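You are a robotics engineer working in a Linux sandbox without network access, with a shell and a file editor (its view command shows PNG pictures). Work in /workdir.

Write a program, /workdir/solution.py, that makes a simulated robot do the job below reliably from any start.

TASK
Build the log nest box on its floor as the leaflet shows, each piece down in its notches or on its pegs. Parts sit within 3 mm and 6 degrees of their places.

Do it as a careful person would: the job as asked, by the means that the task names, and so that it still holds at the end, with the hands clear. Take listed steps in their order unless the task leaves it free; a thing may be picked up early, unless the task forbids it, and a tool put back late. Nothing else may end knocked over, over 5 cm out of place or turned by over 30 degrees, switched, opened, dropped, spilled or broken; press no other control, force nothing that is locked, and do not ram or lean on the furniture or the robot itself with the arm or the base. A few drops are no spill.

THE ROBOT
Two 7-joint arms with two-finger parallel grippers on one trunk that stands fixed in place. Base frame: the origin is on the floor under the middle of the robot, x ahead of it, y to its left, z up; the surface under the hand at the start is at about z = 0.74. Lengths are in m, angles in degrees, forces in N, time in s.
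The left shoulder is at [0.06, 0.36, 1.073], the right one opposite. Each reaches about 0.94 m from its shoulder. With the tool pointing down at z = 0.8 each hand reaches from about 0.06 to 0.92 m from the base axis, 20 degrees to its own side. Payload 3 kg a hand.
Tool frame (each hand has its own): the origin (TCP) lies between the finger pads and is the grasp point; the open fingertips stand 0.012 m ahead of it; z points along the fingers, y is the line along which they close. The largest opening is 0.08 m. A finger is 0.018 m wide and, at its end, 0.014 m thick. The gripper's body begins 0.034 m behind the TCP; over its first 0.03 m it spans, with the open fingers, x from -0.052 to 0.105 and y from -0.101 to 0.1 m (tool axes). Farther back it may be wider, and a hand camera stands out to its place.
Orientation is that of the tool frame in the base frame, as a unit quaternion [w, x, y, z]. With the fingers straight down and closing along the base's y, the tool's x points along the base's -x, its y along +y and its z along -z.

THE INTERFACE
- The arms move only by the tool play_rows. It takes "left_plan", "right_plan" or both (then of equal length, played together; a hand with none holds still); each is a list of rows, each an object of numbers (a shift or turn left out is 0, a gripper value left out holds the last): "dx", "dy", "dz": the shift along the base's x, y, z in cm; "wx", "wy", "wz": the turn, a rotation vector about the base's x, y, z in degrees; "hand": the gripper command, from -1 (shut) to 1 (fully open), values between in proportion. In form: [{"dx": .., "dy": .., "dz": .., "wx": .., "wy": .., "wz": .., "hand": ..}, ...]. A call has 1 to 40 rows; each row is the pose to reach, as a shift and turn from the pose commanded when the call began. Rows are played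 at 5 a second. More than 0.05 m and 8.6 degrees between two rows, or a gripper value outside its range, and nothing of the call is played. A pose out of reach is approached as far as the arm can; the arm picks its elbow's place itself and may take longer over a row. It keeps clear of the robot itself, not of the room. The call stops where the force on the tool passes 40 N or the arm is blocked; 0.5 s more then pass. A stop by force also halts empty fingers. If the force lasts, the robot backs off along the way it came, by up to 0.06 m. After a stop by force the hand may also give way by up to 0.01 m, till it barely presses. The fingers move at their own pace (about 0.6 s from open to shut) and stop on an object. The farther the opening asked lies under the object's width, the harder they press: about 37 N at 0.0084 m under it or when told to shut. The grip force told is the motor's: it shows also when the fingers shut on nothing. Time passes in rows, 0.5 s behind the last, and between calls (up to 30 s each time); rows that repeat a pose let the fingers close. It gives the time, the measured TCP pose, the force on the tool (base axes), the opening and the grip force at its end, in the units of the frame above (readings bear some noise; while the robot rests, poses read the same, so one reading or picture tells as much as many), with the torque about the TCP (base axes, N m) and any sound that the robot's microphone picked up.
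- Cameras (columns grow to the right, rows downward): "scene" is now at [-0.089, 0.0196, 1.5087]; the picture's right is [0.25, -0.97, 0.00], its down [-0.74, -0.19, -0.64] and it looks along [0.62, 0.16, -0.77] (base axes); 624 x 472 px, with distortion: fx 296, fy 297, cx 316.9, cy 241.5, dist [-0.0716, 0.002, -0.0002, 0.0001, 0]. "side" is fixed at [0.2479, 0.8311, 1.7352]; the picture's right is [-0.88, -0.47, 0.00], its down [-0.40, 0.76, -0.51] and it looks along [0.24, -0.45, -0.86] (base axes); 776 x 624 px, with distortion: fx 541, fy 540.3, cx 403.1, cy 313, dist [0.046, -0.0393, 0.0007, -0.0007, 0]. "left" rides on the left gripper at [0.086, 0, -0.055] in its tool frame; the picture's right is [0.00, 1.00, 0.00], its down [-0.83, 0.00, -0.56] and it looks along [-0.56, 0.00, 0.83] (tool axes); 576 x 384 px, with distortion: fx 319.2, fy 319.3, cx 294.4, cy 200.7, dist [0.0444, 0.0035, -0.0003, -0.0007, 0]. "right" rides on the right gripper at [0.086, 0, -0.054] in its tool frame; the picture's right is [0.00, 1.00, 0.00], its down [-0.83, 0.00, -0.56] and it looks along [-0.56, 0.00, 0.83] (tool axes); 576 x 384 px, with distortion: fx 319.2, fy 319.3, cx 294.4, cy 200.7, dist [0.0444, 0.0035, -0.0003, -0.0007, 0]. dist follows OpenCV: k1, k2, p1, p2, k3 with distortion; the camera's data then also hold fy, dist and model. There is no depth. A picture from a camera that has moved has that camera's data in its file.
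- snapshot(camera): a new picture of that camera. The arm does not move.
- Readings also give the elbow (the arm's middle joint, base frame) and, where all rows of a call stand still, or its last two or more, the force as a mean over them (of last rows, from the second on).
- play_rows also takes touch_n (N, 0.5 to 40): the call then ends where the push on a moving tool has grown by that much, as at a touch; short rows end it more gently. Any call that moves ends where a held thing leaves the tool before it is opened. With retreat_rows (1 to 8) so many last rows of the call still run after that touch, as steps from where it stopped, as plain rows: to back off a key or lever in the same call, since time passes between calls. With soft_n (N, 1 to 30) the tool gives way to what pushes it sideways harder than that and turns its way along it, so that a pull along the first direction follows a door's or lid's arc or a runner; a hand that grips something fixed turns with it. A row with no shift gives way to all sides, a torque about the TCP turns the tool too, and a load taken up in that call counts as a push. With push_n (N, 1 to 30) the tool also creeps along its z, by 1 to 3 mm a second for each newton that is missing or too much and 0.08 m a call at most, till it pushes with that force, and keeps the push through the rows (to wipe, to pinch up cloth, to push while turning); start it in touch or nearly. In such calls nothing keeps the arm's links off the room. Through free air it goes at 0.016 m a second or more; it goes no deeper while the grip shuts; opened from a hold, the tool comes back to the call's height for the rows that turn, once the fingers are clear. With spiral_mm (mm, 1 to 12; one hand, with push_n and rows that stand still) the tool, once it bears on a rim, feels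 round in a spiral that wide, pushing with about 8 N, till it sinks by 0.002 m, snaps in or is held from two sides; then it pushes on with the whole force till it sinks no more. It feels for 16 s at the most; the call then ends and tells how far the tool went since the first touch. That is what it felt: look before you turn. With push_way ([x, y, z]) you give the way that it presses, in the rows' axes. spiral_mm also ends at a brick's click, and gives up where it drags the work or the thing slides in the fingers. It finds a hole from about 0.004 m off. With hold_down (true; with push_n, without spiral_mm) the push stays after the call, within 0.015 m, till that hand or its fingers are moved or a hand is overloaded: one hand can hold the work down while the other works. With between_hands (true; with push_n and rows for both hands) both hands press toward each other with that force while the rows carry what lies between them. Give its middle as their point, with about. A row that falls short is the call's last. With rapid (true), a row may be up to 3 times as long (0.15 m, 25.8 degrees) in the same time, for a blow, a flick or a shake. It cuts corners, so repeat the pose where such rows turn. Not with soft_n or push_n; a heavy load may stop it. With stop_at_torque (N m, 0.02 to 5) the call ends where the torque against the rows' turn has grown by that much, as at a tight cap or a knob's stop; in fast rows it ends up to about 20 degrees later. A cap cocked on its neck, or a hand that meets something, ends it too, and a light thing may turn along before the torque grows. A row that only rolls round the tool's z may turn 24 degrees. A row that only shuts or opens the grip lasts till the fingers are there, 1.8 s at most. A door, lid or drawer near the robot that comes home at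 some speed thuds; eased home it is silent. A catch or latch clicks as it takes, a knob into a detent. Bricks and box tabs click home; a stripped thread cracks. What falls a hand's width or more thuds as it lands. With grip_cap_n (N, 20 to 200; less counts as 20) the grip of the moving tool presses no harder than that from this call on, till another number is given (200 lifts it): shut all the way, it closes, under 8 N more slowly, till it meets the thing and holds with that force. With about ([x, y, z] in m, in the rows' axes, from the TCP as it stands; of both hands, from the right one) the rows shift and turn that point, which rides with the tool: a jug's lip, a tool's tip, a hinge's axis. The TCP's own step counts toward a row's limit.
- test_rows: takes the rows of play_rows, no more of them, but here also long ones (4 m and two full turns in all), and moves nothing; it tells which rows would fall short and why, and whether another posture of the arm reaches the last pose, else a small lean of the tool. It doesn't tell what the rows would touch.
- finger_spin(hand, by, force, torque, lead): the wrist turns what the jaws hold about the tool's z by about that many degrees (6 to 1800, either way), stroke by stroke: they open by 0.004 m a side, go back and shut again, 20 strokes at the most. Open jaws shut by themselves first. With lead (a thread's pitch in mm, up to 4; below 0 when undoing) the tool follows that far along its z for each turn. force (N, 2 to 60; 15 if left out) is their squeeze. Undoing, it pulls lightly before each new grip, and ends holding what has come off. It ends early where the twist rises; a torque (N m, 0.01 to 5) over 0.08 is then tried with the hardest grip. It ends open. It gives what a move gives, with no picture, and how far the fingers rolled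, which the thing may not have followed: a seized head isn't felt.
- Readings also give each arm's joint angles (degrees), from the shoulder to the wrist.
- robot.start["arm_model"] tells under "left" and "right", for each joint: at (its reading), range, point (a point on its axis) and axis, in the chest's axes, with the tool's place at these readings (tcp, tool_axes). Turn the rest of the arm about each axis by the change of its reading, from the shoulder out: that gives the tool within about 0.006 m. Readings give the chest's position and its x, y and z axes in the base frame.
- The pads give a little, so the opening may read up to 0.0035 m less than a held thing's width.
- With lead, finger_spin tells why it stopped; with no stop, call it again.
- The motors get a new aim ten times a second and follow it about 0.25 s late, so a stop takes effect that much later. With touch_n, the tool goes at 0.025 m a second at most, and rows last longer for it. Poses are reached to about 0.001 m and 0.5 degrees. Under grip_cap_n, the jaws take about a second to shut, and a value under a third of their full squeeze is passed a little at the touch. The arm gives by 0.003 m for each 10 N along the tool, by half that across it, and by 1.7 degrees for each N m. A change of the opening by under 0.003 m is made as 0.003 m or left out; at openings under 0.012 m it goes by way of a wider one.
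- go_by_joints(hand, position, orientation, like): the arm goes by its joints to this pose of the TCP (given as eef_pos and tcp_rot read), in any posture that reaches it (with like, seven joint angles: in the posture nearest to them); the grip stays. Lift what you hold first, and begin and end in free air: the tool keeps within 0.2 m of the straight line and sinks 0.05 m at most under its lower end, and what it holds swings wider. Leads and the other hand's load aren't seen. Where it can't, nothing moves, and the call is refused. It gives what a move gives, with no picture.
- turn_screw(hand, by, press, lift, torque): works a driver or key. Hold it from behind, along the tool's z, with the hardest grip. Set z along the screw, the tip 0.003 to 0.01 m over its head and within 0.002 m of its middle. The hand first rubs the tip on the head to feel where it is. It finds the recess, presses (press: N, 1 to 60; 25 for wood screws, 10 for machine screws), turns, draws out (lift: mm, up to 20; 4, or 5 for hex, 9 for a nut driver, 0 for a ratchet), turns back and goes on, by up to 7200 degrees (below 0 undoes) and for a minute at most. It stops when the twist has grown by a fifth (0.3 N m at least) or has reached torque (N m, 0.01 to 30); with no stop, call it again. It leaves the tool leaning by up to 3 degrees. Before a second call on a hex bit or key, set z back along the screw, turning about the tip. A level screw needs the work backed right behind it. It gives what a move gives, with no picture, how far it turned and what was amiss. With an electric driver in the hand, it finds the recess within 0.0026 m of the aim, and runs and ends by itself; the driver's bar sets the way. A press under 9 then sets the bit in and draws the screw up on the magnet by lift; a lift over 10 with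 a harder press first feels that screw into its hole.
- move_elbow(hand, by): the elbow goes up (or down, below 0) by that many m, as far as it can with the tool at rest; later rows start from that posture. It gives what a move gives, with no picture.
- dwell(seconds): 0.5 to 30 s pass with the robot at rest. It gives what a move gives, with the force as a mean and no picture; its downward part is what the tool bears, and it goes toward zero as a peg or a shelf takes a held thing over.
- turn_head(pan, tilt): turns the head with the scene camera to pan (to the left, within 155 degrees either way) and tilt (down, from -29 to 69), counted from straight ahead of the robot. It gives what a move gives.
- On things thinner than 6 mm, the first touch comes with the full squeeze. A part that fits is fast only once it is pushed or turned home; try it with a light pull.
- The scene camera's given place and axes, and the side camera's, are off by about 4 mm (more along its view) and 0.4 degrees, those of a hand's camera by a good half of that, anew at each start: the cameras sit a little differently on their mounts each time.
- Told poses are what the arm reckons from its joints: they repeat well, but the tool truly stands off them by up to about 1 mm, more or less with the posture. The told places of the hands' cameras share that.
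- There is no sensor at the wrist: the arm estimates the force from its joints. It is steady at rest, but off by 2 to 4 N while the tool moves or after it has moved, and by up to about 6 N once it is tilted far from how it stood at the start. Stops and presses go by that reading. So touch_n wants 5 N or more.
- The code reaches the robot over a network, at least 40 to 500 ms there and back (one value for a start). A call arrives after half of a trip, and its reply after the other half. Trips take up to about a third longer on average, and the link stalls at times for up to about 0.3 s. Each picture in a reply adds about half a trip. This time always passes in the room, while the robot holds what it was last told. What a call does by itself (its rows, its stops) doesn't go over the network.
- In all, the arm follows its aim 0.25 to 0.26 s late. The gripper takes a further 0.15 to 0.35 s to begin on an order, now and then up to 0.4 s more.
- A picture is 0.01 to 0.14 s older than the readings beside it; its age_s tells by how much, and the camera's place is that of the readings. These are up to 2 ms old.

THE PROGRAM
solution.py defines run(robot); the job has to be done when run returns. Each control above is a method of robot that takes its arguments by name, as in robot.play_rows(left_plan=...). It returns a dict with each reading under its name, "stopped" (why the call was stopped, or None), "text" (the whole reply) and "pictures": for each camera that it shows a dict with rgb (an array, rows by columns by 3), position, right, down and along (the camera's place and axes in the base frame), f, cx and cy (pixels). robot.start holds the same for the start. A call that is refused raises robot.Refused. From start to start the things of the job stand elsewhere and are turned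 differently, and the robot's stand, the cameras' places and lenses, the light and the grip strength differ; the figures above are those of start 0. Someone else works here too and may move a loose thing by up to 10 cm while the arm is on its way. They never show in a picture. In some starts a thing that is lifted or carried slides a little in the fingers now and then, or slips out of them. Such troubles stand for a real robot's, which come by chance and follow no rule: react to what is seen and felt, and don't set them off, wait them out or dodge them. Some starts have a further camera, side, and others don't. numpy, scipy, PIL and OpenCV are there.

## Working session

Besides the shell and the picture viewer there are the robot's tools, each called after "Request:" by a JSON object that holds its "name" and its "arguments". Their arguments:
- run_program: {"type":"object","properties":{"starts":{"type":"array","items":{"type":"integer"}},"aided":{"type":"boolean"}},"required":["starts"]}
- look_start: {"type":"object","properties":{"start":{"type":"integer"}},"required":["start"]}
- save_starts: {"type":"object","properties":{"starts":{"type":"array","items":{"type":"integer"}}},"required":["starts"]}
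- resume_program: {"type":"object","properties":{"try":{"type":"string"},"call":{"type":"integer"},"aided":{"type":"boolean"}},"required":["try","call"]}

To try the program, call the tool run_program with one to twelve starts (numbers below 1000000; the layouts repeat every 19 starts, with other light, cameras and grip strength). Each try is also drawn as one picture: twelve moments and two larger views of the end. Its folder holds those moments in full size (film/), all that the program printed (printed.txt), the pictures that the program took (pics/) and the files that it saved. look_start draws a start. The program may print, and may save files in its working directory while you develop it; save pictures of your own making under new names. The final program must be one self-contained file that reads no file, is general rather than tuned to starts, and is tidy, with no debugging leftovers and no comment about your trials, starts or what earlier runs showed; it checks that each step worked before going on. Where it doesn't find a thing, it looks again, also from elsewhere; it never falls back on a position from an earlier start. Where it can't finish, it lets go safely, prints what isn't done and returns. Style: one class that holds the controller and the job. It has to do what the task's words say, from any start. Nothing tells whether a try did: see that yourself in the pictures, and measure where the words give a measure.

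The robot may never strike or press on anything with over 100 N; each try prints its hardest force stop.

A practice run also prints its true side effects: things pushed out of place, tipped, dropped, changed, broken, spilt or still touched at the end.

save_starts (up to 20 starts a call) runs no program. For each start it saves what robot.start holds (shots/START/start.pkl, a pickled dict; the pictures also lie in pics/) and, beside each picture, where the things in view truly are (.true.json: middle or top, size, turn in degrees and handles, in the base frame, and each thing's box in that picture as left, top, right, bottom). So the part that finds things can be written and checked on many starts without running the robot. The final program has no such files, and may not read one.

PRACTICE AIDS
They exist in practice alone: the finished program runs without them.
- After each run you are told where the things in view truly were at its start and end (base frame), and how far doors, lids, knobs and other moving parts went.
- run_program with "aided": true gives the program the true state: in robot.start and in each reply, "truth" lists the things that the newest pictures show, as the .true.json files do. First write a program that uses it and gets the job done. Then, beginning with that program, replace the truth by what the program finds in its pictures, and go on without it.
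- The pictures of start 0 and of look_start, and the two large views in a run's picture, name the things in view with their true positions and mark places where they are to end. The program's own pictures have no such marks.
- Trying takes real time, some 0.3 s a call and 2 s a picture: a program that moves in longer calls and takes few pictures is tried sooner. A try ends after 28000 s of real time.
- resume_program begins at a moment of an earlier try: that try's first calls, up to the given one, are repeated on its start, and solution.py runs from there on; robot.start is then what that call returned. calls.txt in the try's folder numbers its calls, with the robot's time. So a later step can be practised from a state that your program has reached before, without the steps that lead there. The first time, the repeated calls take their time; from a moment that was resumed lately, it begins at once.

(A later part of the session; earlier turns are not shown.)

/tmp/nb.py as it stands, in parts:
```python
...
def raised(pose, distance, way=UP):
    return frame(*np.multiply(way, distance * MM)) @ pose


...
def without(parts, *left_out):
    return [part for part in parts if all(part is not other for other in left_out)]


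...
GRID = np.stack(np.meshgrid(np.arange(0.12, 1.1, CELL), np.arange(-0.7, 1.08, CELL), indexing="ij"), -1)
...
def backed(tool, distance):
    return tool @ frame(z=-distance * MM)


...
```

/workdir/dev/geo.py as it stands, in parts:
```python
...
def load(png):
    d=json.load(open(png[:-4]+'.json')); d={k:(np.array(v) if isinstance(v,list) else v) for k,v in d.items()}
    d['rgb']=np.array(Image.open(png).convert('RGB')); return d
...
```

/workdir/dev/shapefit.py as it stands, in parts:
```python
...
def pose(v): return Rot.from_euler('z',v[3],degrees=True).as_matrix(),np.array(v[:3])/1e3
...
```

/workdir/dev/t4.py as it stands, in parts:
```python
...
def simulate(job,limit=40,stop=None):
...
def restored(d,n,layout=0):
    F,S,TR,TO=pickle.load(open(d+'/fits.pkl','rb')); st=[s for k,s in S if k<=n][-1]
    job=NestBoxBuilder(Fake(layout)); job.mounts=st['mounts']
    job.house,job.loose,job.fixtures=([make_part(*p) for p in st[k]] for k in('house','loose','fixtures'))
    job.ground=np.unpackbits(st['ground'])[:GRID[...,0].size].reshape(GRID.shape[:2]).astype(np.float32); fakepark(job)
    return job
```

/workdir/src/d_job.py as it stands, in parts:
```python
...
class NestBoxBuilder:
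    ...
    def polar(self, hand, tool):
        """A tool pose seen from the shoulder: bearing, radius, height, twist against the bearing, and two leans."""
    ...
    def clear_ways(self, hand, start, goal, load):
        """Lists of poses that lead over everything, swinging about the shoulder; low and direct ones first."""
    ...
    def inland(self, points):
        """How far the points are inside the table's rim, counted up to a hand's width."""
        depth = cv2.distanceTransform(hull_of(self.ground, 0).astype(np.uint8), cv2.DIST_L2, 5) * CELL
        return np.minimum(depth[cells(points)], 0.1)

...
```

```bash
cd /workdir && head -20 dev/kit.py; cat src/?_*.py > solution.py; (time python dev/t59.py runs/054_* ) > /tmp/o1.txt 2>&1 & cd /workdir; sleep 1; (python dev/t59.py runs/055_start15[3-9] runs/055_start16* > /tmp/o2.txt 2>&1); wait; cp final_056.py solution.py; cat /tmp/o1.txt /tmp/o2.txt
```

```text
import sys,glob,json,pickle,time,os
import numpy as np, cv2
from PIL import Image
sys.path.insert(0,'/workdir/dev')
from geo import load
G={'__name__':'nb'}
open('/tmp/nb.py','w').write(''.join(open(f).read() for f in sorted(glob.glob('/workdir/src/[a-y]_*.py')))); exec(compile(open('/tmp/nb.py').read(),'/tmp/nb.py','exec'),G)
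globals().update({k:v for k,v in G.items() if not k.startswith('__')})
CAMT=np.eye(4); CAMT[:3,:3]=np.array([[0,1,0],[-.829,0,-.559],[-.559,0,.829]]).T; CAMT[:3,3]=[.086,0,-.055]
def loadview(png,width=0.08):
    d=load(png); T=np.eye(4); T[:3]=np.transpose([d[k] for k in('right','down','along','position')])
    return make_view(d,'left' if 'left' in png else 'right',T@inv(CAMT),width)
COL={'floor':(255,0,255),'long log':(0,255,255),'short log':(0,0,255),'gable':(255,0,0),'ridge':(0,255,0),'roof':(255,255,0),'chimney':(255,255,255),'leaflet':(255,0,255)}
def overlay(view,parts,k=2,scene=None):
    im=cv2.resize(view.rgb,None,fx=k,fy=k,interpolation=cv2.INTER_CUBIC)
    for p in parts:
        i=outline(view,p,scene or parts)
        for u in project(view,apply(p.pose,p.shape.points[i])): cv2.circle(im,tuple(np.round(((u+.5)*k-.5)*8).astype(int)),6,COL[p.kind],-1,cv2.LINE_AA,3)
    return im
def tile(ims,cols,out,scale=1):
141 22 sh 54>94@18 r114; lo 54>94@18 r108; ga 82>102@18 r122 
142 20 sh 34>94@18 r120; lo 48>108@18 r108 
143 20 lo 50>110@18 r118; sh 32>92@18 r120 
144 20 sh 66>106@18 r110; sh 20>80@18 r80; lo 44>104@18 r98; ro 172>202 r42; ch 92>112@18 r112 
145 21 lo 60>100@18 r108; sh 48>108@18 r136 
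146 22 lo 70>110@18 r120; sh 84>104@18 r120; sh 68>108@18 r108 
147 20 lo 50>110@32 r126; lo 108>108 r78; sh 54>94@32 r98; lo 306>304 r78; lo 208>208 r78; lo 158>144 r78; ro 200>168 r24 
148 21 lo 48>108@18 r122; sh 56>96@18 r124 
149 20 lo 50>110@18 r124; sh 42>102@18 r114; ch 46>106@18 r126 
150 20 lo 46>106@18 r106; sh 64>104@18 r104; ro 318>318 r14 
151 25 lo 64>104@18 r114; sh 68>108@18 r118 
152 21 sh 88>108@18 r120; lo 42>104@18 r104 

real	7m37.366s
user	7m33.651s
sys	0m0.751s
153 21 lo 66>106@18 r116; sh 62>102@18 r128 
154 22 lo 52>112@18 r126; sh 42>102@32 r134; ch 32>92@18 r92 
155 21 lo 44>104@32 r114; sh 50>110@18 r140; ga 78>98@18 r124 
156 20 sh 66>106@18 r130; lo 58>96@18 r108 
157 21 lo 48>108@18 r118; sh 68>108@18 r134; ga 62>102@18 r102; ch 24>84@18 r102 
158 21 lo 50>110@18 r120 
159 21 sh 46>106@18 r106; lo 40>100@18 r100; ro 248>268 r82 
160 23 sh 52>112@18 r130; lo 52>112@18 r122; ga 82>102@18 r122 
161 20 sh 36>96@18 r122; lo 50>110@18 r122 
162 21 lo 54>94@18 r104; sh 38>98@18 r126 
```

```bash
cd /workdir && cmp solution.py final_056.py && echo "solution = final_056" && diff <(cat src_056/[a-y]_*.py) <(cat src/[a-y]_*.py) && true; sed -n 12,80p dev/t4.py
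```

```text
solution = final_056
8c8
< from itertools import chain, islice, product
---
> from itertools import chain, islice, product, takewhile
731a732,738
> def load_boxes(load):
>     """A held part as columns of the same kind."""
>     local = apply(inv(load.seat), load.part.shape.cloud) / MM
>     cuts = np.array_split(local[local[:, 0].argsort()], 6)
>     return np.array([(cut[0, 0], cut[-1, 0], -1, abs(cut[:, 1]).max(), cut[:, 2].max()) for cut in cuts])
> 
> 
831a839
> BACKING = np.array([3, 9, 18, 32, 52, 74, 90])
958c966
<     def withdraw(self, hand, way=None):
---
>     def withdraw(self, hand, way=None, drift=0):
961c969,970
<         self.play(hand, [raised(tool, far, -tool[:3, 2] if way is None else way) for far in (3, 9, 18, 32, 52, 74, 90)])
---
>         path = np.outer(BACKING * MM, -tool[:3, 2] if way is None else way) + drift
>         self.play(hand, [frame(*shift) @ tool for shift in path])
970,971c979,980
<     def route(self, hand, start, goal, load=None):
<         """Poses that lead over everything, swinging about the shoulder; None if there is no clear way."""
---
>     def clear_ways(self, hand, start, goal, load):
>         """Lists of poses that lead over everything, swinging about the shoulder; low and direct ones first."""
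973,977c982
<         boxes = hand_boxes(0, 50)
<         if load:
<             local = apply(inv(load.seat), load.part.shape.cloud) / MM
<             boxes = np.vstack([boxes] + [(cut[0, 0], cut[-1, 0], -1, abs(cut[:, 1]).max(), cut[:, 2].max())
<                                          for cut in np.array_split(local[local[:, 0].argsort()], 6)])
---
>         boxes = np.vstack([hand_boxes(0, 50), *(load_boxes(load) if load else ())])
994,995c999,1012
<                 return poses or [goal]
<         return None
---
>                 yield poses or [goal]
> 
>     def inland(self, points):
>         """How far the points are inside the table's rim, counted up to a hand's width."""
>         depth = cv2.distanceTransform(hull_of(self.ground, 0).astype(np.uint8), cv2.DIST_L2, 5) * CELL
>         return np.minimum(depth[cells(points)], 0.1)
> 
>     def route(self, hand, start, goal, load=None):
>         """A clear way, or None. A load is kept from the table's rim as well as can be."""
>         ways = self.clear_ways(hand, start, goal, load)
>         if not load:
>             return next(ways, None)
>         return max(islice(ways, 8), default=None,
>                    key=lambda poses: self.inland(np.array([start, *poses])[:, :3, 3]).min() // 0.02)
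1422a1440,1454
>     def drift_inwards(self, plan):
>         """Level shifts that lead a part away from the table's rim while it is lifted, as far as there is room."""
>         tool, cloud = self.tool(plan.hand), cloud_of(self.scene())
>         boxes = np.vstack([hand_boxes(0, plan.width), load_boxes(plan)])
>         path = np.outer(BACKING * MM, -tool[:3, 2])
>         lifted, wanted = cloud_of([plan.part]).mean(0) + path[-1], min(6, gap_to(cloud, tool, boxes) - 1)
>         shifts = [frame(yaw=yaw)[:3, 0] * length for length in (0, 0.02, 0.04, 0.06) for yaw in range(0, 360, 30)]
>         shifts.sort(key=lambda shift: 0.3 * norm(shift) - self.inland(lifted + shift))
>         for shift, heights in product(takewhile(norm, shifts), ((9, 52), (18, 74), (32, 90))):
>             drift = np.outer(ramp(BACKING, *heights), shift)
>             steps = np.linspace((path + drift)[:-1], (path + drift)[1:], 4).reshape(-1, 3)
>             if all(gap_to(cloud, frame(*step) @ tool, boxes) > wanted for step in steps):
>                 return drift
>         return 0
> 
1428c1460,1463
<         self.withdraw(plan.hand, UP if askew(plan.part) else None)
---
>         if askew(plan.part):
>             self.withdraw(plan.hand, UP)
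>         else:
>             self.withdraw(plan.hand, drift=self.drift_inwards(plan))
    f=f'/tmp/sw{s}.pkl'; job=NestBoxBuilder(Fake(s))
    if not os.path.exists(f):
        d=[d for d in (f'runs/{r}_start{s}' for r in('007','010','011','009','014','015')) if len(glob.glob(d+'/pics/*.png'))>16][0]
        views=[loadview(f) for f in sorted(glob.glob(d+'/pics/*.png')) if '000_' not in f][:14]
        for v in views: v.colours=colours(v)
        job.overview=lambda:views; job.close_views=lambda *a:[]; t=time.time()
        job.survey()
        pickle.dump(([(p.kind,p.pose) for p in job.scene()],job.ground),open(f,'wb'))
        print('likeness',np.sort([p.likeness for p in job.loose])[:4].round(2),'%.0fs'%(time.time()-t))
    P,job.ground=pickle.load(open(f,'rb')); P=[make_part(*p) for p in P]; job.house,job.loose,job.fixtures=P[:1],P[1:-1],P[-1:]
    fakepark(job)
    return job
def simulate(job,limit=40,stop=None):
    out=[]
    while len(job.house)<=len(STEPS) and len(out)<limit:
        try: plan=job.plan_next()
        except RuntimeError as e: out.append('FAIL %s'%e); break
        p=plan.part; e=Rotation.from_matrix((plan.grip@DOWN)[:3,:3]).as_euler('XYZ',degrees=True); a=plan.act.__name__
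        out.append('%s%s %s c%.1f o%d%s'%('' if a=='build_in' else a.upper()+'(%.2f,%.2f) '%tuple(plan.goal[:2,3]),plan.hand[0],p.kind[:5],plan.cost,plan.opening,' r%dp%d'%(round(e[0]),round(e[1])) if abs(e).max()>1 else ''))
        if a=='build_in':
            job.loose=without(job.loose,p); job.house=job.house_at(job.house[0].pose,len(job.house))
            if stop and stop(job): break
        elif a=='shove': p.pose=plan.goal
        elif a=='hand_over':
            o=other_than(plan.hand); SECOND_GRIP=second_grip(p); out[-1]+=' x%d'%(plan.grip[0,3]*1e3); T=plan.goal@SECOND_GRIP; job.readings[o+'_eef_pos']=T[:3,3]; job.readings[o+'_tcp_rot']=np.roll(Rotation.from_matrix(T[:3,:3]).as_quat(),1)
            job.loose=without(job.loose,p); job.held=changed(plan,hand=o,grip=SECOND_GRIP,seat=SECOND_GRIP,width=22)
            def set_down(q): p.pose=q.goal; job.loose.append(p); job.held=None; out.append('put %.2f %.2f c%.1f'%(*q.goal[:2,3],q.cost)); job.park(o)
            job.set_down=set_down
            try: job.put_away()
            except RuntimeError as e: out.append('FAIL %s'%e); break
            del job.set_down
        else: p.pose=plan.goal
    return out
if __name__=='__main__':
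  for s in map(int,sys.argv[1:]):
    job=surveyed(s); print('==',s,dict(Counter(p.kind for p in job.loose))); t0=time.time()
    print('; '.join(simulate(job)),'| t %.0f'%(time.time()-t0),flush=True)
def restored(d,n,layout=0):
    F,S,TR,TO=pickle.load(open(d+'/fits.pkl','rb')); st=[s for k,s in S if k<=n][-1]
    job=NestBoxBuilder(Fake(layout)); job.mounts=st['mounts']
    job.house,job.loose,job.fixtures=([make_part(*p) for p in st[k]] for k in('house','loose','fixtures'))
    job.ground=np.unpackbits(st['ground'])[:GRID[...,0].size].reshape(GRID.shape[:2]).astype(np.float32); fakepark(job)
    return job
```

```bash
cd /workdir && cat > dev/t60.py <<'EOF'
from t4 import *
np.set_printoptions(precision=3,suppress=True,linewidth=200)
for d in sys.argv[1:]:
    S=pickle.load(open(d+'/fits.pkl','rb'))[1]
    n=[k for k,s in S if len(s['house'])==18][0]; job=restored(d,n); real=job.plan_next
    g=GRID[job.ground>0]; print(d,'table',g.min(0),g.max(0),'house',job.house[0].pose[:3,3])
    def pn():
        t=time.time(); plan=real(); t=time.time()-t; h=plan.hand; T=plan.start@plan.grip
        L=backed(T,90); Gl=raised(plan.goal@plan.grip,70,plan.up); loose=job.loose; job.loose=without(loose,plan.part)
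        print(plan.part.kind,h,'%.1fs'%t,job.polar(h,L),job.polar(h,Gl))
        for w in job.clear_ways(h,L,Gl,plan):
            P=np.array(w)[:,:3,3]; i=job.inland(P); print('   z %.2f rmin %.2f inland %.0f at'%(P[:,2].max(),min(job.polar(h,p)[1] for p in w),i.min()*1e3),P[i.argmin()])
        job.loose=loose; return plan
    job.plan_next=pn; print(simulate(job))
EOF
timeout 300 python dev/t60.py runs/054_start144 runs/054_start147 runs/054_start150 2>&1 | cut -c1-190 | awk '/^   z/{c++; if(c<=12)print; next}{c=0; print}'
```

```text
runs/054_start144 table [ 0.28 -0.64] [1.   0.85] house [0.424 0.146 0.74 ]
roof left 0.7s [-19.845   0.626   0.85  -81.048   0.009   0.019] [-23.982   0.518   0.938 -63.897 -38.     -0.   ]
   z 0.94 rmin 0.52 inland 100 at [0.629 0.147 0.865]
   z 0.94 rmin 0.52 inland 100 at [0.648 0.148 0.88 ]
   z 0.94 rmin 0.52 inland 100 at [0.648 0.148 0.88 ]
   z 0.94 rmin 0.52 inland 100 at [0.648 0.148 0.88 ]
   z 0.94 rmin 0.52 inland 100 at [0.643 0.149 0.85 ]
   z 0.97 rmin 0.52 inland 100 at [0.648 0.148 0.89 ]
   z 0.94 rmin 0.52 inland 100 at [0.648 0.148 0.88 ]
   z 1.00 rmin 0.52 inland 100 at [0.648 0.148 0.888]
   z 0.94 rmin 0.52 inland 100 at [0.648 0.148 0.88 ]
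   z 1.03 rmin 0.52 inland 100 at [0.648 0.148 0.886]
   z 0.94 rmin 0.52 inland 100 at [0.648 0.148 0.88 ]
   z 1.06 rmin 0.52 inland 100 at [0.648 0.148 0.885]
roof left 0.5s [ 34.32    0.512   0.846 -20.874  -0.002  21.994] [-40.839   0.336   0.94  -39.381  38.828  18.617]
   z 1.03 rmin 0.34 inland 36 at [0.314 0.14  1.026]
   z 1.06 rmin 0.34 inland 36 at [0.314 0.14  1.056]
   z 1.09 rmin 0.34 inland 36 at [0.314 0.14  1.086]
   z 1.03 rmin 0.34 inland 36 at [0.314 0.14  1.026]
   z 1.03 rmin 0.34 inland 36 at [0.314 0.14  1.026]
   z 1.06 rmin 0.34 inland 36 at [0.314 0.14  1.056]
   z 1.03 rmin 0.34 inland 36 at [0.314 0.14  1.026]
   z 1.06 rmin 0.34 inland 36 at [0.314 0.14  1.056]
   z 1.09 rmin 0.34 inland 36 at [0.314 0.14  1.086]
   z 1.06 rmin 0.34 inland 36 at [0.314 0.14  1.056]
   z 1.09 rmin 0.34 inland 36 at [0.314 0.14  1.086]
   z 1.09 rmin 0.34 inland 36 at [0.314 0.14  1.086]
chimney left 1.0s [-65.404   0.743   0.849   5.415   0.001   0.001] [-30.487   0.423   0.999   2.608   0.      0.   ]
   z 1.00 rmin 0.42 inland 92 at [ 0.369 -0.315  0.879]
   z 1.00 rmin 0.42 inland 92 at [ 0.369 -0.315  0.879]
   z 1.00 rmin 0.42 inland 92 at [ 0.369 -0.315  0.879]
   z 1.00 rmin 0.42 inland 92 at [ 0.369 -0.315  0.889]
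   z 1.00 rmin 0.42 inland 92 at [ 0.369 -0.315  0.886]
   z 1.00 rmin 0.42 inland 40 at [ 0.318 -0.204  0.909]
   z 1.03 rmin 0.42 inland 92 at [ 0.369 -0.315  0.885]
   z 1.00 rmin 0.38 inland 0 at [ 0.268 -0.096  0.879]
   z 1.00 rmin 0.42 inland 0 at [ 0.268 -0.095  0.909]
   z 1.00 rmin 0.42 inland 40 at [ 0.318 -0.204  0.939]
   z 1.06 rmin 0.42 inland 92 at [ 0.369 -0.315  0.891]
   z 1.00 rmin 0.38 inland 0 at [ 0.268 -0.096  0.909]
['l roof c5.9 o30', 'l roof c8.8 o30 r0p22', 'l chimn c6.9 o36']
runs/054_start147 table [ 0.228 -0.644] [1.1   0.944] house [0.352 0.154 0.74 ]
roof right 0.8s [45.938  0.713  0.85  33.965  0.009  0.001] [50.925  0.632  0.938 26.441 38.     0.   ]
   z 0.94 rmin 0.63 inland 100 at [0.539 0.149 0.865]
   z 0.94 rmin 0.63 inland 100 at [0.556 0.152 0.88 ]
   z 0.94 rmin 0.63 inland 100 at [0.556 0.152 0.88 ]
   z 0.94 rmin 0.63 inland 100 at [0.556 0.152 0.88 ]
   z 0.97 rmin 0.63 inland 100 at [0.556 0.152 0.89 ]
   z 1.00 rmin 0.63 inland 100 at [0.556 0.152 0.887]
   z 0.94 rmin 0.62 inland 100 at [0.556 0.152 0.88 ]
   z 1.03 rmin 0.63 inland 100 at [0.556 0.152 0.886]
   z 0.94 rmin 0.62 inland 100 at [0.556 0.152 0.88 ]
   z 1.06 rmin 0.63 inland 100 at [0.556 0.152 0.892]
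   z 0.97 rmin 0.62 inland 100 at [0.556 0.152 0.89 ]
   z 1.09 rmin 0.63 inland 100 at [0.556 0.152 0.89 ]
roof left 0.8s [42.722  0.452  0.83  79.604 -0.    42.007] [-45.027   0.26    0.941 -42.548  41.131  35.227]
   z 1.04 rmin 0.26 inland 18 at [0.244 0.176 1.04 ]
   z 1.07 rmin 0.26 inland 18 at [0.244 0.176 1.07 ]
   z 1.04 rmin 0.26 inland 18 at [0.244 0.176 1.04 ]
   z 1.04 rmin 0.26 inland 18 at [0.244 0.176 1.04 ]
   z 1.07 rmin 0.26 inland 18 at [0.244 0.176 1.07 ]
   z 1.04 rmin 0.26 inland 18 at [0.244 0.176 1.04 ]
   z 1.07 rmin 0.26 inland 18 at [0.244 0.176 1.07 ]
   z 1.07 rmin 0.26 inland 18 at [0.244 0.176 1.07 ]
chimney right 1.1s [29.482  0.604  0.849 -0.138  0.001  0.001] [60.402  0.592  0.999 16.965  0.     0.   ]
   z 1.00 rmin 0.59 inland 100 at [ 0.566 -0.033  0.866]
   z 1.00 rmin 0.59 inland 100 at [ 0.586 -0.063  0.879]
   z 1.00 rmin 0.59 inland 100 at [ 0.586 -0.063  0.879]
   z 1.00 rmin 0.59 inland 100 at [ 0.586 -0.063  0.879]
   z 1.00 rmin 0.59 inland 100 at [ 0.566 -0.033  0.866]
   z 1.00 rmin 0.59 inland 100 at [ 0.586 -0.063  0.889]
   z 1.00 rmin 0.59 inland 100 at [ 0.586 -0.063  0.879]
   z 1.00 rmin 0.59 inland 100 at [ 0.586 -0.063  0.886]
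   z 1.00 rmin 0.38 inland 22 at [ 0.248 -0.03   0.999]
   z 1.00 rmin 0.50 inland 80 at [0.307 0.075 0.999]
   z 1.00 rmin 0.59 inland 100 at [ 0.586 -0.063  0.879]
   z 1.03 rmin 0.59 inland 100 at [ 0.586 -0.063  0.885]
['r roof c5.5 o30', 'l roof c12.6 o30 r0p42', 'r chimn c6.6 o36']
runs/054_start150 table [ 0.374 -0.606] [1.1   0.804] house [0.571 0.12  0.74 ]
roof left 0.7s [ 23.542   0.574   0.85  -25.551   0.001   0.001] [-33.502   0.63    0.938  40.889  38.      0.   ]
   z 1.03 rmin 0.57 inland 100 at [0.587 0.589 0.886]
   z 1.06 rmin 0.57 inland 100 at [0.587 0.589 0.892]
   z 1.09 rmin 0.57 inland 100 at [0.587 0.589 0.89 ]
   z 1.03 rmin 0.57 inland 100 at [0.587 0.589 0.886]
   z 1.00 rmin 0.38 inland 4 at [0.377 0.15  1.   ]
   z 1.03 rmin 0.50 inland 100 at [0.587 0.589 0.886]
   z 1.06 rmin 0.57 inland 100 at [0.587 0.589 0.892]
   z 1.03 rmin 0.38 inland 4 at [0.377 0.15  1.03 ]
   z 1.06 rmin 0.50 inland 100 at [0.587 0.589 0.892]
   z 1.09 rmin 0.57 inland 100 at [0.587 0.589 0.89 ]
   z 1.06 rmin 0.38 inland 4 at [0.377 0.15  1.06 ]
   z 1.09 rmin 0.50 inland 100 at [0.587 0.589 0.89 ]
roof right 1.7s [  24.118    0.791    0.83  -116.782   -0.002   41.994] [ 50.011   0.769   0.941 152.434  41.131  35.227]
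   z 1.04 rmin 0.50 inland 10 at [0.381 0.023 1.04 ]
   z 1.04 rmin 0.38 inland 0 at [ 0.371 -0.142  1.04 ]
   z 1.07 rmin 0.50 inland 10 at [0.381 0.023 1.07 ]
   z 1.07 rmin 0.38 inland 0 at [ 0.371 -0.142  1.07 ]
chimney right 0.7s [ 10.198   0.655   0.849 -10.214   0.001   0.   ] [43.201  0.701  0.999 -5.815  0.     0.   ]
   z 1.00 rmin 0.66 inland 100 at [ 0.702 -0.21   0.863]
   z 1.00 rmin 0.66 inland 100 at [ 0.705 -0.244  0.879]
   z 1.00 rmin 0.66 inland 100 at [ 0.705 -0.244  0.879]
   z 1.00 rmin 0.66 inland 100 at [ 0.705 -0.244  0.879]
   z 1.00 rmin 0.62 inland 100 at [ 0.67  -0.25   0.849]
   z 1.00 rmin 0.66 inland 100 at [ 0.705 -0.244  0.889]
   z 1.00 rmin 0.50 inland 52 at [ 0.424 -0.018  0.999]
   z 1.00 rmin 0.62 inland 100 at [ 0.705 -0.244  0.879]
   z 1.00 rmin 0.66 inland 100 at [ 0.705 -0.244  0.886]
   z 1.00 rmin 0.38 inland 0 at [ 0.357 -0.124  0.978]
   z 1.00 rmin 0.50 inland 52 at [ 0.424 -0.018  0.999]
   z 1.00 rmin 0.62 inland 100 at [ 0.705 -0.244  0.879]
['l roof c6.4 o30', 'r roof c15.5 o30 r0p42', 'r chimn c6.8 o36']
```

```bash
cd /workdir && cat src/[a-y]_*.py > solution.py && cp solution.py cand_063.py && rm -rf src_063 && cp -r src src_063 && awk 'length>120{print FILENAME": "FNR}' solution.py; python -c "
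import ast,sys
t=ast.parse(open('solution.py').read()); print([n.name for n in t.body if isinstance(n,ast.ClassDef)])"; wc -l solution.py
```

```text
['NestBoxBuilder']
1676 solution.py
```

Request:
{"name": "run_program", "arguments": {"starts": [179,61,182,183,184,185,186,187,188,189]}}

```text
start 179: the program ran to its end; ended at 930 s after 441 calls; force stops 0; side effects: none; picture: runs/063_start179/film.png
truly, at the start (base frame, m): nest box floor middle [0.597, 0.28, 0.755], turned -174.0 degrees; long notched log middle [0.425, 0.55, 0.751], turned -81.0 degrees; long notched log middle [0.497, 0.534, 0.751], turned -90.0 degrees; short notched log middle [0.425, 0.168, 0.751], turned 79.0 degrees; short notched log middle [0.531, 0.073, 0.751], turned -77.0 degrees; long notched log middle [0.535, 0.535, 0.751], turned -90.0 degrees; long notched log middle [0.629, 0.495, 0.751], turned -88.0 degrees; short notched log middle [0.715, -0.157, 0.751], turned -29.0 degrees; short notched log middle [0.592, 0.076, 0.751], turned -90.0 degrees; long notched log middle [0.754, 0.706, 0.751], turned 84.0 degrees; long notched log middle [0.696, 0.55, 0.751], turned -85.0 degrees; short notched log middle [0.637, 0.066, 0.751], turned -88.0 degrees; short notched log middle [0.707, 0.088, 0.751], turned -83.0 degrees; long notched log middle [0.606, 0.705, 0.751], turned -9.0 degrees; long notched log middle [0.877, 0.628, 0.751], turned 98.0 degrees; holed gable middle [0.531, -0.073, 0.771], turned -61.0 degrees
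truly, at the end (base frame, m): nest box floor middle [0.598, 0.281, 0.755], turned -174.0 degrees; long notched log middle [0.593, 0.328, 0.793], turned -174.0 degrees; long notched log middle [0.593, 0.328, 0.815], turned -174.0 degrees; short notched log middle [0.533, 0.274, 0.782], turned 96.0 degrees; short notched log middle [0.533, 0.274, 0.804], turned -84.0 degrees; long notched log middle [0.604, 0.233, 0.838], turned -174.0 degrees; long notched log middle [0.603, 0.233, 0.771], turned -174.0 degrees; short notched log middle [0.664, 0.287, 0.827], turned -84.0 degrees; short notched log middle [0.664, 0.287, 0.804], turned -84.0 degrees; long notched log middle [0.603, 0.233, 0.815], turned 6.0 degrees; long notched log middle [0.603, 0.233, 0.793], turned -174.0 degrees; short notched log middle [0.533, 0.274, 0.827], turned -84.0 degrees; short notched log middle [0.664, 0.287, 0.782], turned -84.0 degrees; long notched log middle [0.593, 0.328, 0.771], turned 6.0 degrees; long notched log middle [0.593, 0.328, 0.838], turned 6.0 degrees; holed gable middle [0.664, 0.288, 0.869], turned -174.0 degrees
Piece 4: the short log left the fingers.
The nest box is built.

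start 61: the program ran to its end; ended at 1008 s after 481 calls; force stops 0; side effects: none; picture: runs/063_start61/film.png
truly, at the start (base frame, m): nest box floor middle [0.431, 0.179, 0.755], turned -173.0 degrees; long notched log middle [0.331, 0.463, 0.751], turned -88.0 degrees; long notched log middle [0.413, 0.445, 0.751], turned -86.0 degrees; short notched log middle [0.341, -0.038, 0.751], turned -88.0 degrees; short notched log middle [0.395, -0.045, 0.751], turned -91.0 degrees; long notched log middle [0.402, 0.306, 0.751], turned 1.0 degrees; long notched log middle [0.49, 0.451, 0.751], turned -94.0 degrees; short notched log middle [0.441, -0.03, 0.751], turned -91.0 degrees; short notched log middle [0.485, -0.015, 0.751], turned -90.0 degrees; long notched log middle [0.543, 0.43, 0.751], turned -91.0 degrees; long notched log middle [0.585, 0.435, 0.751], turned -90.0 degrees; short notched log middle [0.533, -0.024, 0.751], turned -94.0 degrees; short notched log middle [0.61, 0.02, 0.751], turned -104.0 degrees; long notched log middle [0.635, 0.435, 0.751], turned -90.0 degrees; long notched log middle [0.763, 0.546, 0.751], turned 149.0 degrees; holed gable middle [0.428, -0.264, 0.771], turned 60.0 degrees
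truly, at the end (base frame, m): nest box floor middle [0.431, 0.179, 0.755], turned -173.0 degrees; long notched log middle [0.425, 0.225, 0.838], turned -173.0 degrees; long notched log middle [0.425, 0.226, 0.771], turned -173.0 degrees; short notched log middle [0.496, 0.186, 0.827], turned -83.0 degrees; short notched log middle [0.365, 0.17, 0.827], turned -83.0 degrees; long notched log middle [0.437, 0.131, 0.771], turned 7.0 degrees; long notched log middle [0.425, 0.226, 0.793], turned -173.0 degrees; short notched log middle [0.496, 0.186, 0.804], turned -83.0 degrees; short notched log middle [0.366, 0.17, 0.804], turned -83.0 degrees; long notched log middle [0.437, 0.13, 0.838], turned -173.0 degrees; long notched log middle [0.425, 0.226, 0.815], turned -173.0 degrees; short notched log middle [0.497, 0.187, 0.782], turned -83.0 degrees; short notched log middle [0.365, 0.17, 0.782], turned -83.0 degrees; long notched log middle [0.437, 0.131, 0.815], turned -173.0 degrees; long notched log middle [0.437, 0.131, 0.793], turned -173.0 degrees; holed gable middle [0.496, 0.186, 0.869], turned -173.0 degrees
Piece 4: the left fingers did not close on their part.
Piece 17: the ridge left the fingers.
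The nest box is built.

start 182: the program ran to its end; ended at 892 s after 381 calls; force stops 0; side effects: none; picture: runs/063_start182/film.png
truly, at the start (base frame, m): nest box floor middle [0.423, 0.147, 0.755], turned 92.0 degrees; long notched log middle [0.321, 0.393, 0.751], turned -92.0 degrees; long notched log middle [0.379, 0.401, 0.751], turned -84.0 degrees; short notched log middle [0.343, -0.06, 0.751], turned -90.0 degrees; short notched log middle [0.397, -0.077, 0.751], turned -90.0 degrees; long notched log middle [0.436, 0.423, 0.751], turned -84.0 degrees; long notched log middle [0.488, 0.396, 0.751], turned -93.0 degrees; short notched log middle [0.464, -0.074, 0.751], turned -89.0 degrees; short notched log middle [0.297, -0.032, 0.751], turned -92.0 degrees; long notched log middle [0.541, 0.4, 0.751], turned -92.0 degrees; long notched log middle [0.593, 0.414, 0.751], turned -89.0 degrees; short notched log middle [0.79, -0.111, 0.751], turned 84.0 degrees; short notched log middle [0.452, -0.369, 0.751], turned 55.0 degrees; long notched log middle [0.647, 0.402, 0.751], turned -99.0 degrees; long notched log middle [0.753, 0.491, 0.751], turned 89.0 degrees; holed gable middle [0.528, -0.137, 0.771], turned -180.0 degrees
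truly, at the end (base frame, m): nest box floor middle [0.423, 0.147, 0.755], turned 92.0 degrees; long notched log middle [0.375, 0.145, 0.815], turned -88.0 degrees; long notched log middle [0.471, 0.148, 0.838], turned -88.0 degrees; short notched log middle [0.425, 0.081, 0.804], turned -178.0 degrees; short notched log middle [0.425, 0.081, 0.782], turned 2.0 degrees; long notched log middle [0.471, 0.148, 0.771], turned -88.0 degrees; long notched log middle [0.375, 0.145, 0.771], turned 92.0 degrees; short notched log middle [0.421, 0.212, 0.782], turned 2.0 degrees; short notched log middle [0.421, 0.213, 0.804], turned 2.0 degrees; long notched log middle [0.375, 0.145, 0.793], turned 92.0 degrees; long notched log middle [0.471, 0.148, 0.815], turned 92.0 degrees; short notched log middle [0.425, 0.081, 0.827], turned 2.0 degrees; short notched log middle [0.421, 0.213, 0.827], turned 2.0 degrees; long notched log middle [0.471, 0.148, 0.793], turned -88.0 degrees; long notched log middle [0.375, 0.145, 0.838], turned 92.0 degrees; holed gable middle [0.421, 0.212, 0.869], turned -88.0 degrees
The nest box is built.

start 183: the program ran to its end; ended at 1695 s after 754 calls; force stops 0; side effects: none; picture: runs/063_start183/film.png
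truly, at the start (base frame, m): nest box floor middle [0.474, 0.168, 0.755], turned -179.0 degrees; long notched log middle [0.338, 0.372, 0.751], turned -91.0 degrees; long notched log middle [0.391, 0.416, 0.751], turned -94.0 degrees; short notched log middle [0.326, 0.006, 0.751], turned -92.0 degrees; short notched log middle [0.391, -0.011, 0.751], turned -94.0 degrees; long notched log middle [0.445, 0.437, 0.751], turned -90.0 degrees; long notched log middle [0.49, 0.418, 0.751], turned -90.0 degrees; short notched log middle [0.435, -0.015, 0.751], turned -90.0 degrees; short notched log middle [0.485, -0.011, 0.751], turned -95.0 degrees; long notched log middle [0.537, 0.45, 0.751], turned -85.0 degrees; long notched log middle [0.594, 0.445, 0.751], turned -88.0 degrees; short notched log middle [0.665, -0.047, 0.751], turned 61.0 degrees; short notched log middle [0.557, -0.011, 0.751], turned -85.0 degrees; long notched log middle [0.64, 0.384, 0.751], turned -88.0 degrees; long notched log middle [0.693, 0.416, 0.751], turned -94.0 degrees; holed gable middle [0.383, -0.287, 0.771], turned 46.0 degrees
truly, at the end (base frame, m): nest box floor middle [0.474, 0.168, 0.755], turned -179.0 degrees; long notched log middle [0.473, 0.216, 0.771], turned -179.0 degrees; long notched log middle [0.475, 0.12, 0.771], turned 1.0 degrees; short notched log middle [0.54, 0.169, 0.782], turned -89.0 degrees; short notched log middle [0.407, 0.168, 0.827], turned -89.0 degrees; long notched log middle [0.473, 0.216, 0.793], turned 1.0 degrees; long notched log middle [0.475, 0.12, 0.793], turned -179.0 degrees; short notched log middle [0.539, 0.169, 0.827], turned -89.0 degrees; short notched log middle [0.408, 0.167, 0.804], turned -89.0 degrees; long notched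 log middle [0.474, 0.12, 0.815], turned -179.0 degrees; long notched log middle [0.474, 0.121, 0.838], turned -179.0 degrees; short notched log middle [0.54, 0.169, 0.804], turned 91.0 degrees; short notched log middle [0.408, 0.167, 0.782], turned -89.0 degrees; long notched log middle [0.473, 0.216, 0.815], turned 1.0 degrees; long notched log middle [0.473, 0.216, 0.838], turned 1.0 degrees; holed gable middle [0.395, 0.194, 0.86], turned 117.0 degrees
Piece 6: the long log left the fingers.
Piece 8: the right fingers did not close on their part.
Piece 10: the long log left the fingers.
Piece 12: the short log left the fingers.
Piece 18: the roof does not sit in its place.
Piece 18: the floor was not found.
Piece 18: the floor was not found.
Piece 18: the floor was not found.
Piece 18: the floor was not found.
Piece 18: the floor was not found.
Piece 18: the floor was not found.
Piece 18: the floor was not found.
Not built in: roof, roof, chimney.

start 184: the program ran to its end; ended at 1009 s after 460 calls; force stops 0; side effects: none; picture: runs/063_start184/film.png
truly, at the start (base frame, m): nest box floor middle [0.622, 0.187, 0.755], turned -90.0 degrees; long notched log middle [0.442, 0.451, 0.751], turned -89.0 degrees; long notched log middle [0.498, 0.443, 0.751], turned -96.0 degrees; short notched log middle [0.441, 0.01, 0.751], turned -89.0 degrees; short notched log middle [0.487, 0.021, 0.751], turned -91.0 degrees; long notched log middle [0.547, 0.403, 0.751], turned 89.0 degrees; long notched log middle [0.585, 0.435, 0.751], turned -90.0 degrees; short notched log middle [0.535, -0.015, 0.751], turned -90.0 degrees; short notched log middle [0.456, 0.235, 0.751], turned -118.0 degrees; long notched log middle [0.639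, 0.476, 0.751], turned -84.0 degrees; long notched log middle [0.694, 0.42, 0.751], turned -91.0 degrees; short notched log middle [0.608, -0.051, 0.751], turned -111.0 degrees; short notched log middle [0.678, -0.072, 0.751], turned -86.0 degrees; long notched log middle [0.742, 0.443, 0.751], turned -93.0 degrees; long notched log middle [0.838, 0.421, 0.751], turned -98.0 degrees; holed gable middle [0.732, -0.229, 0.771], turned -125.0 degrees
truly, at the end (base frame, m): nest box floor middle [0.622, 0.187, 0.755], turned -90.0 degrees; long notched log middle [0.67, 0.188, 0.771], turned 90.0 degrees; long notched log middle [0.67, 0.188, 0.793], turned 91.0 degrees; short notched log middle [0.621, 0.254, 0.827], turned 1.0 degrees; short notched log middle [0.623, 0.122, 0.827], turned 1.0 degrees; long notched log middle [0.574, 0.187, 0.815], turned -89.0 degrees; long notched log middle [0.67, 0.189, 0.838], turned 90.0 degrees; short notched log middle [0.622, 0.254, 0.804], turned 1.0 degrees; short notched log middle [0.623, 0.121, 0.782], turned -179.0 degrees; long notched log middle [0.574, 0.187, 0.771], turned 91.0 degrees; long notched log middle [0.574, 0.187, 0.793], turned -89.0 degrees; short notched log middle [0.622, 0.253, 0.782], turned 1.0 degrees; short notched log middle [0.623, 0.122, 0.804], turned 1.0 degrees; long notched log middle [0.67, 0.188, 0.815], turned 91.0 degrees; long notched log middle [0.574, 0.188, 0.838], turned -89.0 degrees; holed gable middle [0.622, 0.254, 0.869], turned -90.0 degrees
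Piece 3: the left fingers did not close on their part.
The nest box is built.

start 185: the program ran to its end; ended at 962 s after 429 calls; force stops 0; side effects: none; picture: runs/063_start185/film.png
truly, at the start (base frame, m): nest box floor middle [0.352, 0.156, 0.755], turned 77.0 degrees; long notched log middle [0.277, 0.41, 0.751], turned -97.0 degrees; long notched log middle [0.335, 0.387, 0.751], turned -85.0 degrees; short notched log middle [0.281, -0.104, 0.751], turned 79.0 degrees; short notched log middle [0.335, -0.065, 0.751], turned -90.0 degrees; long notched log middle [0.385, 0.385, 0.751], turned -90.0 degrees; long notched log middle [0.435, 0.385, 0.751], turned -90.0 degrees; short notched log middle [0.382, -0.061, 0.751], turned -88.0 degrees; short notched log middle [0.446, -0.092, 0.751], turned -89.0 degrees; long notched log middle [0.479, 0.393, 0.751], turned -91.0 degrees; long notched log middle [0.533, 0.374, 0.751], turned -87.0 degrees; short notched log middle [0.485, -0.065, 0.751], turned -90.0 degrees; short notched log middle [0.531, -0.074, 0.751], turned -93.0 degrees; long notched log middle [0.578, 0.42, 0.751], turned -92.0 degrees; long notched log middle [0.763, 0.439, 0.751], turned -37.0 degrees; holed gable middle [0.573, -0.227, 0.771], turned -100.0 degrees
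truly, at the end (base frame, m): nest box floor middle [0.352, 0.156, 0.755], turned 77.0 degrees; long notched log middle [0.399, 0.146, 0.771], turned -103.0 degrees; long notched log middle [0.306, 0.167, 0.771], turned -103.0 degrees; short notched log middle [0.338, 0.092, 0.782], turned 168.0 degrees; short notched log middle [0.338, 0.092, 0.804], turned -12.0 degrees; long notched log middle [0.399, 0.146, 0.793], turned -102.0 degrees; long notched log middle [0.399, 0.146, 0.838], turned -102.0 degrees; short notched log middle [0.367, 0.221, 0.782], turned -13.0 degrees; short notched log middle [0.366, 0.221, 0.827], turned -12.0 degrees; long notched log middle [0.305, 0.167, 0.815], turned -102.0 degrees; long notched log middle [0.399, 0.146, 0.815], turned 78.0 degrees; short notched log middle [0.338, 0.092, 0.827], turned -12.0 degrees; short notched log middle [0.367, 0.221, 0.804], turned 168.0 degrees; long notched log middle [0.306, 0.167, 0.793], turned -102.0 degrees; long notched log middle [0.305, 0.167, 0.838], turned -102.0 degrees; holed gable middle [0.366, 0.221, 0.869], turned -102.0 degrees
Piece 2: the long log does not sit in the fingers as it should.
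Piece 2: the long log does not lie as expected.
The nest box is built.

start 186: the program ran to its end; ended at 941 s after 435 calls; force stops 0; side effects: none; picture: runs/063_start186/film.png
truly, at the start (base frame, m): nest box floor middle [0.506, 0.141, 0.755], turned 162.0 degrees; long notched log middle [0.373, 0.386, 0.751], turned -91.0 degrees; long notched log middle [0.428, 0.386, 0.751], turned -93.0 degrees; short notched log middle [0.381, -0.075, 0.751], turned -85.0 degrees; short notched log middle [0.438, -0.075, 0.751], turned -88.0 degrees; long notched log middle [0.482, 0.366, 0.751], turned -87.0 degrees; long notched log middle [0.542, 0.388, 0.751], turned -91.0 degrees; short notched log middle [0.485, -0.065, 0.751], turned -90.0 degrees; short notched log middle [0.549, -0.077, 0.751], turned -90.0 degrees; long notched log middle [0.589, 0.41, 0.751], turned -90.0 degrees; long notched log middle [0.633, 0.397, 0.751], turned -89.0 degrees; short notched log middle [0.66, -0.32, 0.751], turned 76.0 degrees; short notched log middle [0.624, -0.074, 0.751], turned -112.0 degrees; long notched log middle [0.677, 0.365, 0.751], turned -87.0 degrees; long notched log middle [0.844, 0.346, 0.751], turned -165.0 degrees; holed gable middle [0.458, -0.223, 0.771], turned -108.0 degrees
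truly, at the end (base frame, m): nest box floor middle [0.506, 0.141, 0.755], turned 162.0 degrees; long notched log middle [0.492, 0.096, 0.793], turned -18.0 degrees; long notched log middle [0.491, 0.096, 0.771], turned -18.0 degrees; short notched log middle [0.569, 0.121, 0.804], turned -108.0 degrees; short notched log middle [0.443, 0.162, 0.827], turned -108.0 degrees; long notched log middle [0.521, 0.187, 0.771], turned 162.0 degrees; long notched log middle [0.521, 0.187, 0.793], turned 162.0 degrees; short notched log middle [0.569, 0.121, 0.827], turned -108.0 degrees; short notched log middle [0.569, 0.12, 0.782], turned -108.0 degrees; long notched log middle [0.521, 0.187, 0.838], turned 162.0 degrees; long notched log middle [0.491, 0.096, 0.815], turned 162.0 degrees; short notched log middle [0.444, 0.162, 0.804], turned 72.0 degrees; short notched log middle [0.444, 0.162, 0.782], turned -108.0 degrees; long notched log middle [0.521, 0.187, 0.815], turned 162.0 degrees; long notched log middle [0.491, 0.096, 0.838], turned 162.0 degrees; holed gable middle [0.444, 0.162, 0.869], turned -18.0 degrees
Piece 2: the left fingers did not close on their part.
The nest box is built.

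start 187: the program ran to its end; ended at 1109 s after 488 calls; force stops 0; side effects: none; picture: runs/063_start187/film.png
truly, at the start (base frame, m): nest box floor middle [0.517, 0.168, 0.755], turned 174.0 degrees; long notched log middle [0.376, 0.503, 0.751], turned -93.0 degrees; long notched log middle [0.424, 0.385, 0.751], turned -89.0 degrees; short notched log middle [0.365, -0.042, 0.751], turned -92.0 degrees; short notched log middle [0.474, -0.056, 0.751], turned 103.0 degrees; long notched log middle [0.469, 0.394, 0.751], turned -93.0 degrees; long notched log middle [0.524, 0.422, 0.751], turned -88.0 degrees; short notched log middle [0.577, -0.36, 0.751], turned 80.0 degrees; short notched log middle [0.545, -0.062, 0.751], turned -88.0 degrees; long notched log middle [0.577, 0.425, 0.751], turned -84.0 degrees; long notched log middle [0.634, 0.401, 0.751], turned -95.0 degrees; short notched log middle [0.591, -0.037, 0.751], turned -92.0 degrees; short notched log middle [0.527, -0.168, 0.751], turned 177.0 degrees; long notched log middle [0.688, 0.39, 0.751], turned -93.0 degrees; long notched log middle [0.751, 0.356, 0.751], turned -85.0 degrees; holed gable middle [0.707, -0.109, 0.771], turned -67.0 degrees
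truly, at the end (base frame, m): nest box floor middle [0.518, 0.168, 0.755], turned 174.0 degrees; long notched log middle [0.522, 0.216, 0.771], turned -5.0 degrees; long notched log middle [0.513, 0.12, 0.838], turned -5.0 degrees; short notched log middle [0.584, 0.162, 0.782], turned -95.0 degrees; short notched log middle [0.452, 0.174, 0.782], turned 85.0 degrees; long notched log middle [0.522, 0.216, 0.838], turned -5.0 degrees; long notched log middle [0.513, 0.12, 0.771], turned 175.0 degrees; short notched log middle [0.452, 0.174, 0.827], turned 85.0 degrees; short notched log middle [0.452, 0.174, 0.804], turned -95.0 degrees; long notched log middle [0.523, 0.216, 0.793], turned -5.0 degrees; long notched log middle [0.513, 0.121, 0.793], turned 175.0 degrees; short notched log middle [0.583, 0.162, 0.827], turned -95.0 degrees; short notched log middle [0.584, 0.162, 0.804], turned -95.0 degrees; long notched log middle [0.522, 0.216, 0.815], turned -5.0 degrees; long notched log middle [0.513, 0.12, 0.815], turned -5.0 degrees; holed gable middle [0.584, 0.162, 0.869], turned -5.0 degrees
Piece 3: the left fingers did not close on their part.
Piece 9: the long log left the fingers.
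Piece 16: the gable left the fingers.
The nest box is built.

start 188: the program ran to its end; ended at 896 s after 418 calls; force stops 0; side effects: none; picture: runs/063_start188/film.png
truly, at the start (base frame, m): nest box floor middle [0.571, 0.121, 0.755], turned -173.0 degrees; long notched log middle [0.417, 0.342, 0.751], turned -100.0 degrees; long notched log middle [0.479, 0.346, 0.751], turned -93.0 degrees; short notched log middle [0.434, -0.119, 0.751], turned -89.0 degrees; short notched log middle [0.485, -0.115, 0.751], turned -90.0 degrees; long notched log middle [0.531, 0.361, 0.751], turned 83.0 degrees; long notched log middle [0.585, 0.335, 0.751], turned -90.0 degrees; short notched log middle [0.501, -0.357, 0.751], turned -14.0 degrees; short notched log middle [0.621, -0.1, 0.751], turned -91.0 degrees; long notched log middle [0.647, 0.33, 0.751], turned -93.0 degrees; long notched log middle [0.694, 0.491, 0.751], turned 9.0 degrees; short notched log middle [0.555, -0.131, 0.751], turned 78.0 degrees; short notched log middle [0.686, -0.133, 0.751], turned -91.0 degrees; long notched log middle [0.755, 0.352, 0.751], turned -72.0 degrees; long notched log middle [0.835, 0.389, 0.751], turned -82.0 degrees; holed gable middle [0.499, -0.245, 0.771], turned -88.0 degrees
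truly, at the end (base frame, m): nest box floor middle [0.571, 0.121, 0.755], turned -173.0 degrees; long notched log middle [0.577, 0.073, 0.815], turned -172.0 degrees; long notched log middle [0.564, 0.168, 0.815], turned 8.0 degrees; short notched log middle [0.505, 0.112, 0.827], turned -83.0 degrees; short notched log middle [0.636, 0.129, 0.804], turned -83.0 degrees; long notched log middle [0.577, 0.073, 0.838], turned 7.0 degrees; long notched log middle [0.576, 0.073, 0.771], turned -173.0 degrees; short notched log middle [0.636, 0.129, 0.827], turned -83.0 degrees; short notched log middle [0.505, 0.112, 0.782], turned -83.0 degrees; long notched log middle [0.565, 0.168, 0.771], turned -173.0 degrees; long notched log middle [0.577, 0.073, 0.793], turned 7.0 degrees; short notched log middle [0.636, 0.129, 0.782], turned 97.0 degrees; short notched log middle [0.505, 0.112, 0.804], turned -83.0 degrees; long notched log middle [0.564, 0.168, 0.793], turned 7.0 degrees; long notched log middle [0.564, 0.168, 0.838], turned 7.0 degrees; holed gable middle [0.636, 0.129, 0.869], turned 7.0 degrees
Piece 2: the left fingers did not close on their part.
The nest box is built.

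start 189: the program ran to its end; ended at 1054 s after 481 calls; force stops 0; side effects: none; picture: runs/063_start189/film.png
truly, at the start (base frame, m): nest box floor middle [0.568, 0.19, 0.755], turned 168.0 degrees; long notched log middle [0.435, 0.414, 0.751], turned -95.0 degrees; long notched log middle [0.494, 0.45, 0.751], turned -89.0 degrees; short notched log middle [0.438, -0.011, 0.751], turned -86.0 degrees; short notched log middle [0.512, -0.016, 0.751], turned -89.0 degrees; long notched log middle [0.543, 0.415, 0.751], turned -93.0 degrees; long notched log middle [0.593, 0.416, 0.751], turned -90.0 degrees; short notched log middle [0.589, -0.28, 0.751], turned 0.0 degrees; short notched log middle [0.809, -0.062, 0.751], turned -87.0 degrees; long notched log middle [0.64, 0.422, 0.751], turned -86.0 degrees; long notched log middle [0.69, 0.427, 0.751], turned -93.0 degrees; short notched log middle [0.629, -0.1, 0.751], turned 86.0 degrees; short notched log middle [0.702, -0.03, 0.751], turned -83.0 degrees; long notched log middle [0.74, 0.435, 0.751], turned -90.0 degrees; long notched log middle [0.871, 0.445, 0.751], turned 94.0 degrees; holed gable middle [0.523, -0.168, 0.771], turned 128.0 degrees
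truly, at the end (base frame, m): nest box floor middle [0.568, 0.19, 0.755], turned 168.0 degrees; long notched log middle [0.578, 0.237, 0.771], turned 168.0 degrees; long notched log middle [0.579, 0.237, 0.815], turned 168.0 degrees; short notched log middle [0.504, 0.204, 0.782], turned -102.0 degrees; short notched log middle [0.634, 0.177, 0.782], turned -102.0 degrees; long notched log middle [0.559, 0.144, 0.793], turned -12.0 degrees; long notched log middle [0.559, 0.143, 0.771], turned 168.0 degrees; short notched log middle [0.504, 0.204, 0.804], turned 78.0 degrees; short notched log middle [0.504, 0.204, 0.827], turned -102.0 degrees; long notched log middle [0.579, 0.238, 0.793], turned -12.0 degrees; long notched log middle [0.559, 0.143, 0.815], turned 168.0 degrees; short notched log middle [0.634, 0.177, 0.827], turned 78.0 degrees; short notched log middle [0.633, 0.177, 0.804], turned -102.0 degrees; long notched log middle [0.579, 0.237, 0.838], turned -12.0 degrees; long notched log middle [0.559, 0.143, 0.838], turned 168.0 degrees; holed gable middle [0.634, 0.177, 0.869], turned -12.0 degrees
Piece 13: the long log left the fingers.
The nest box is built.
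```

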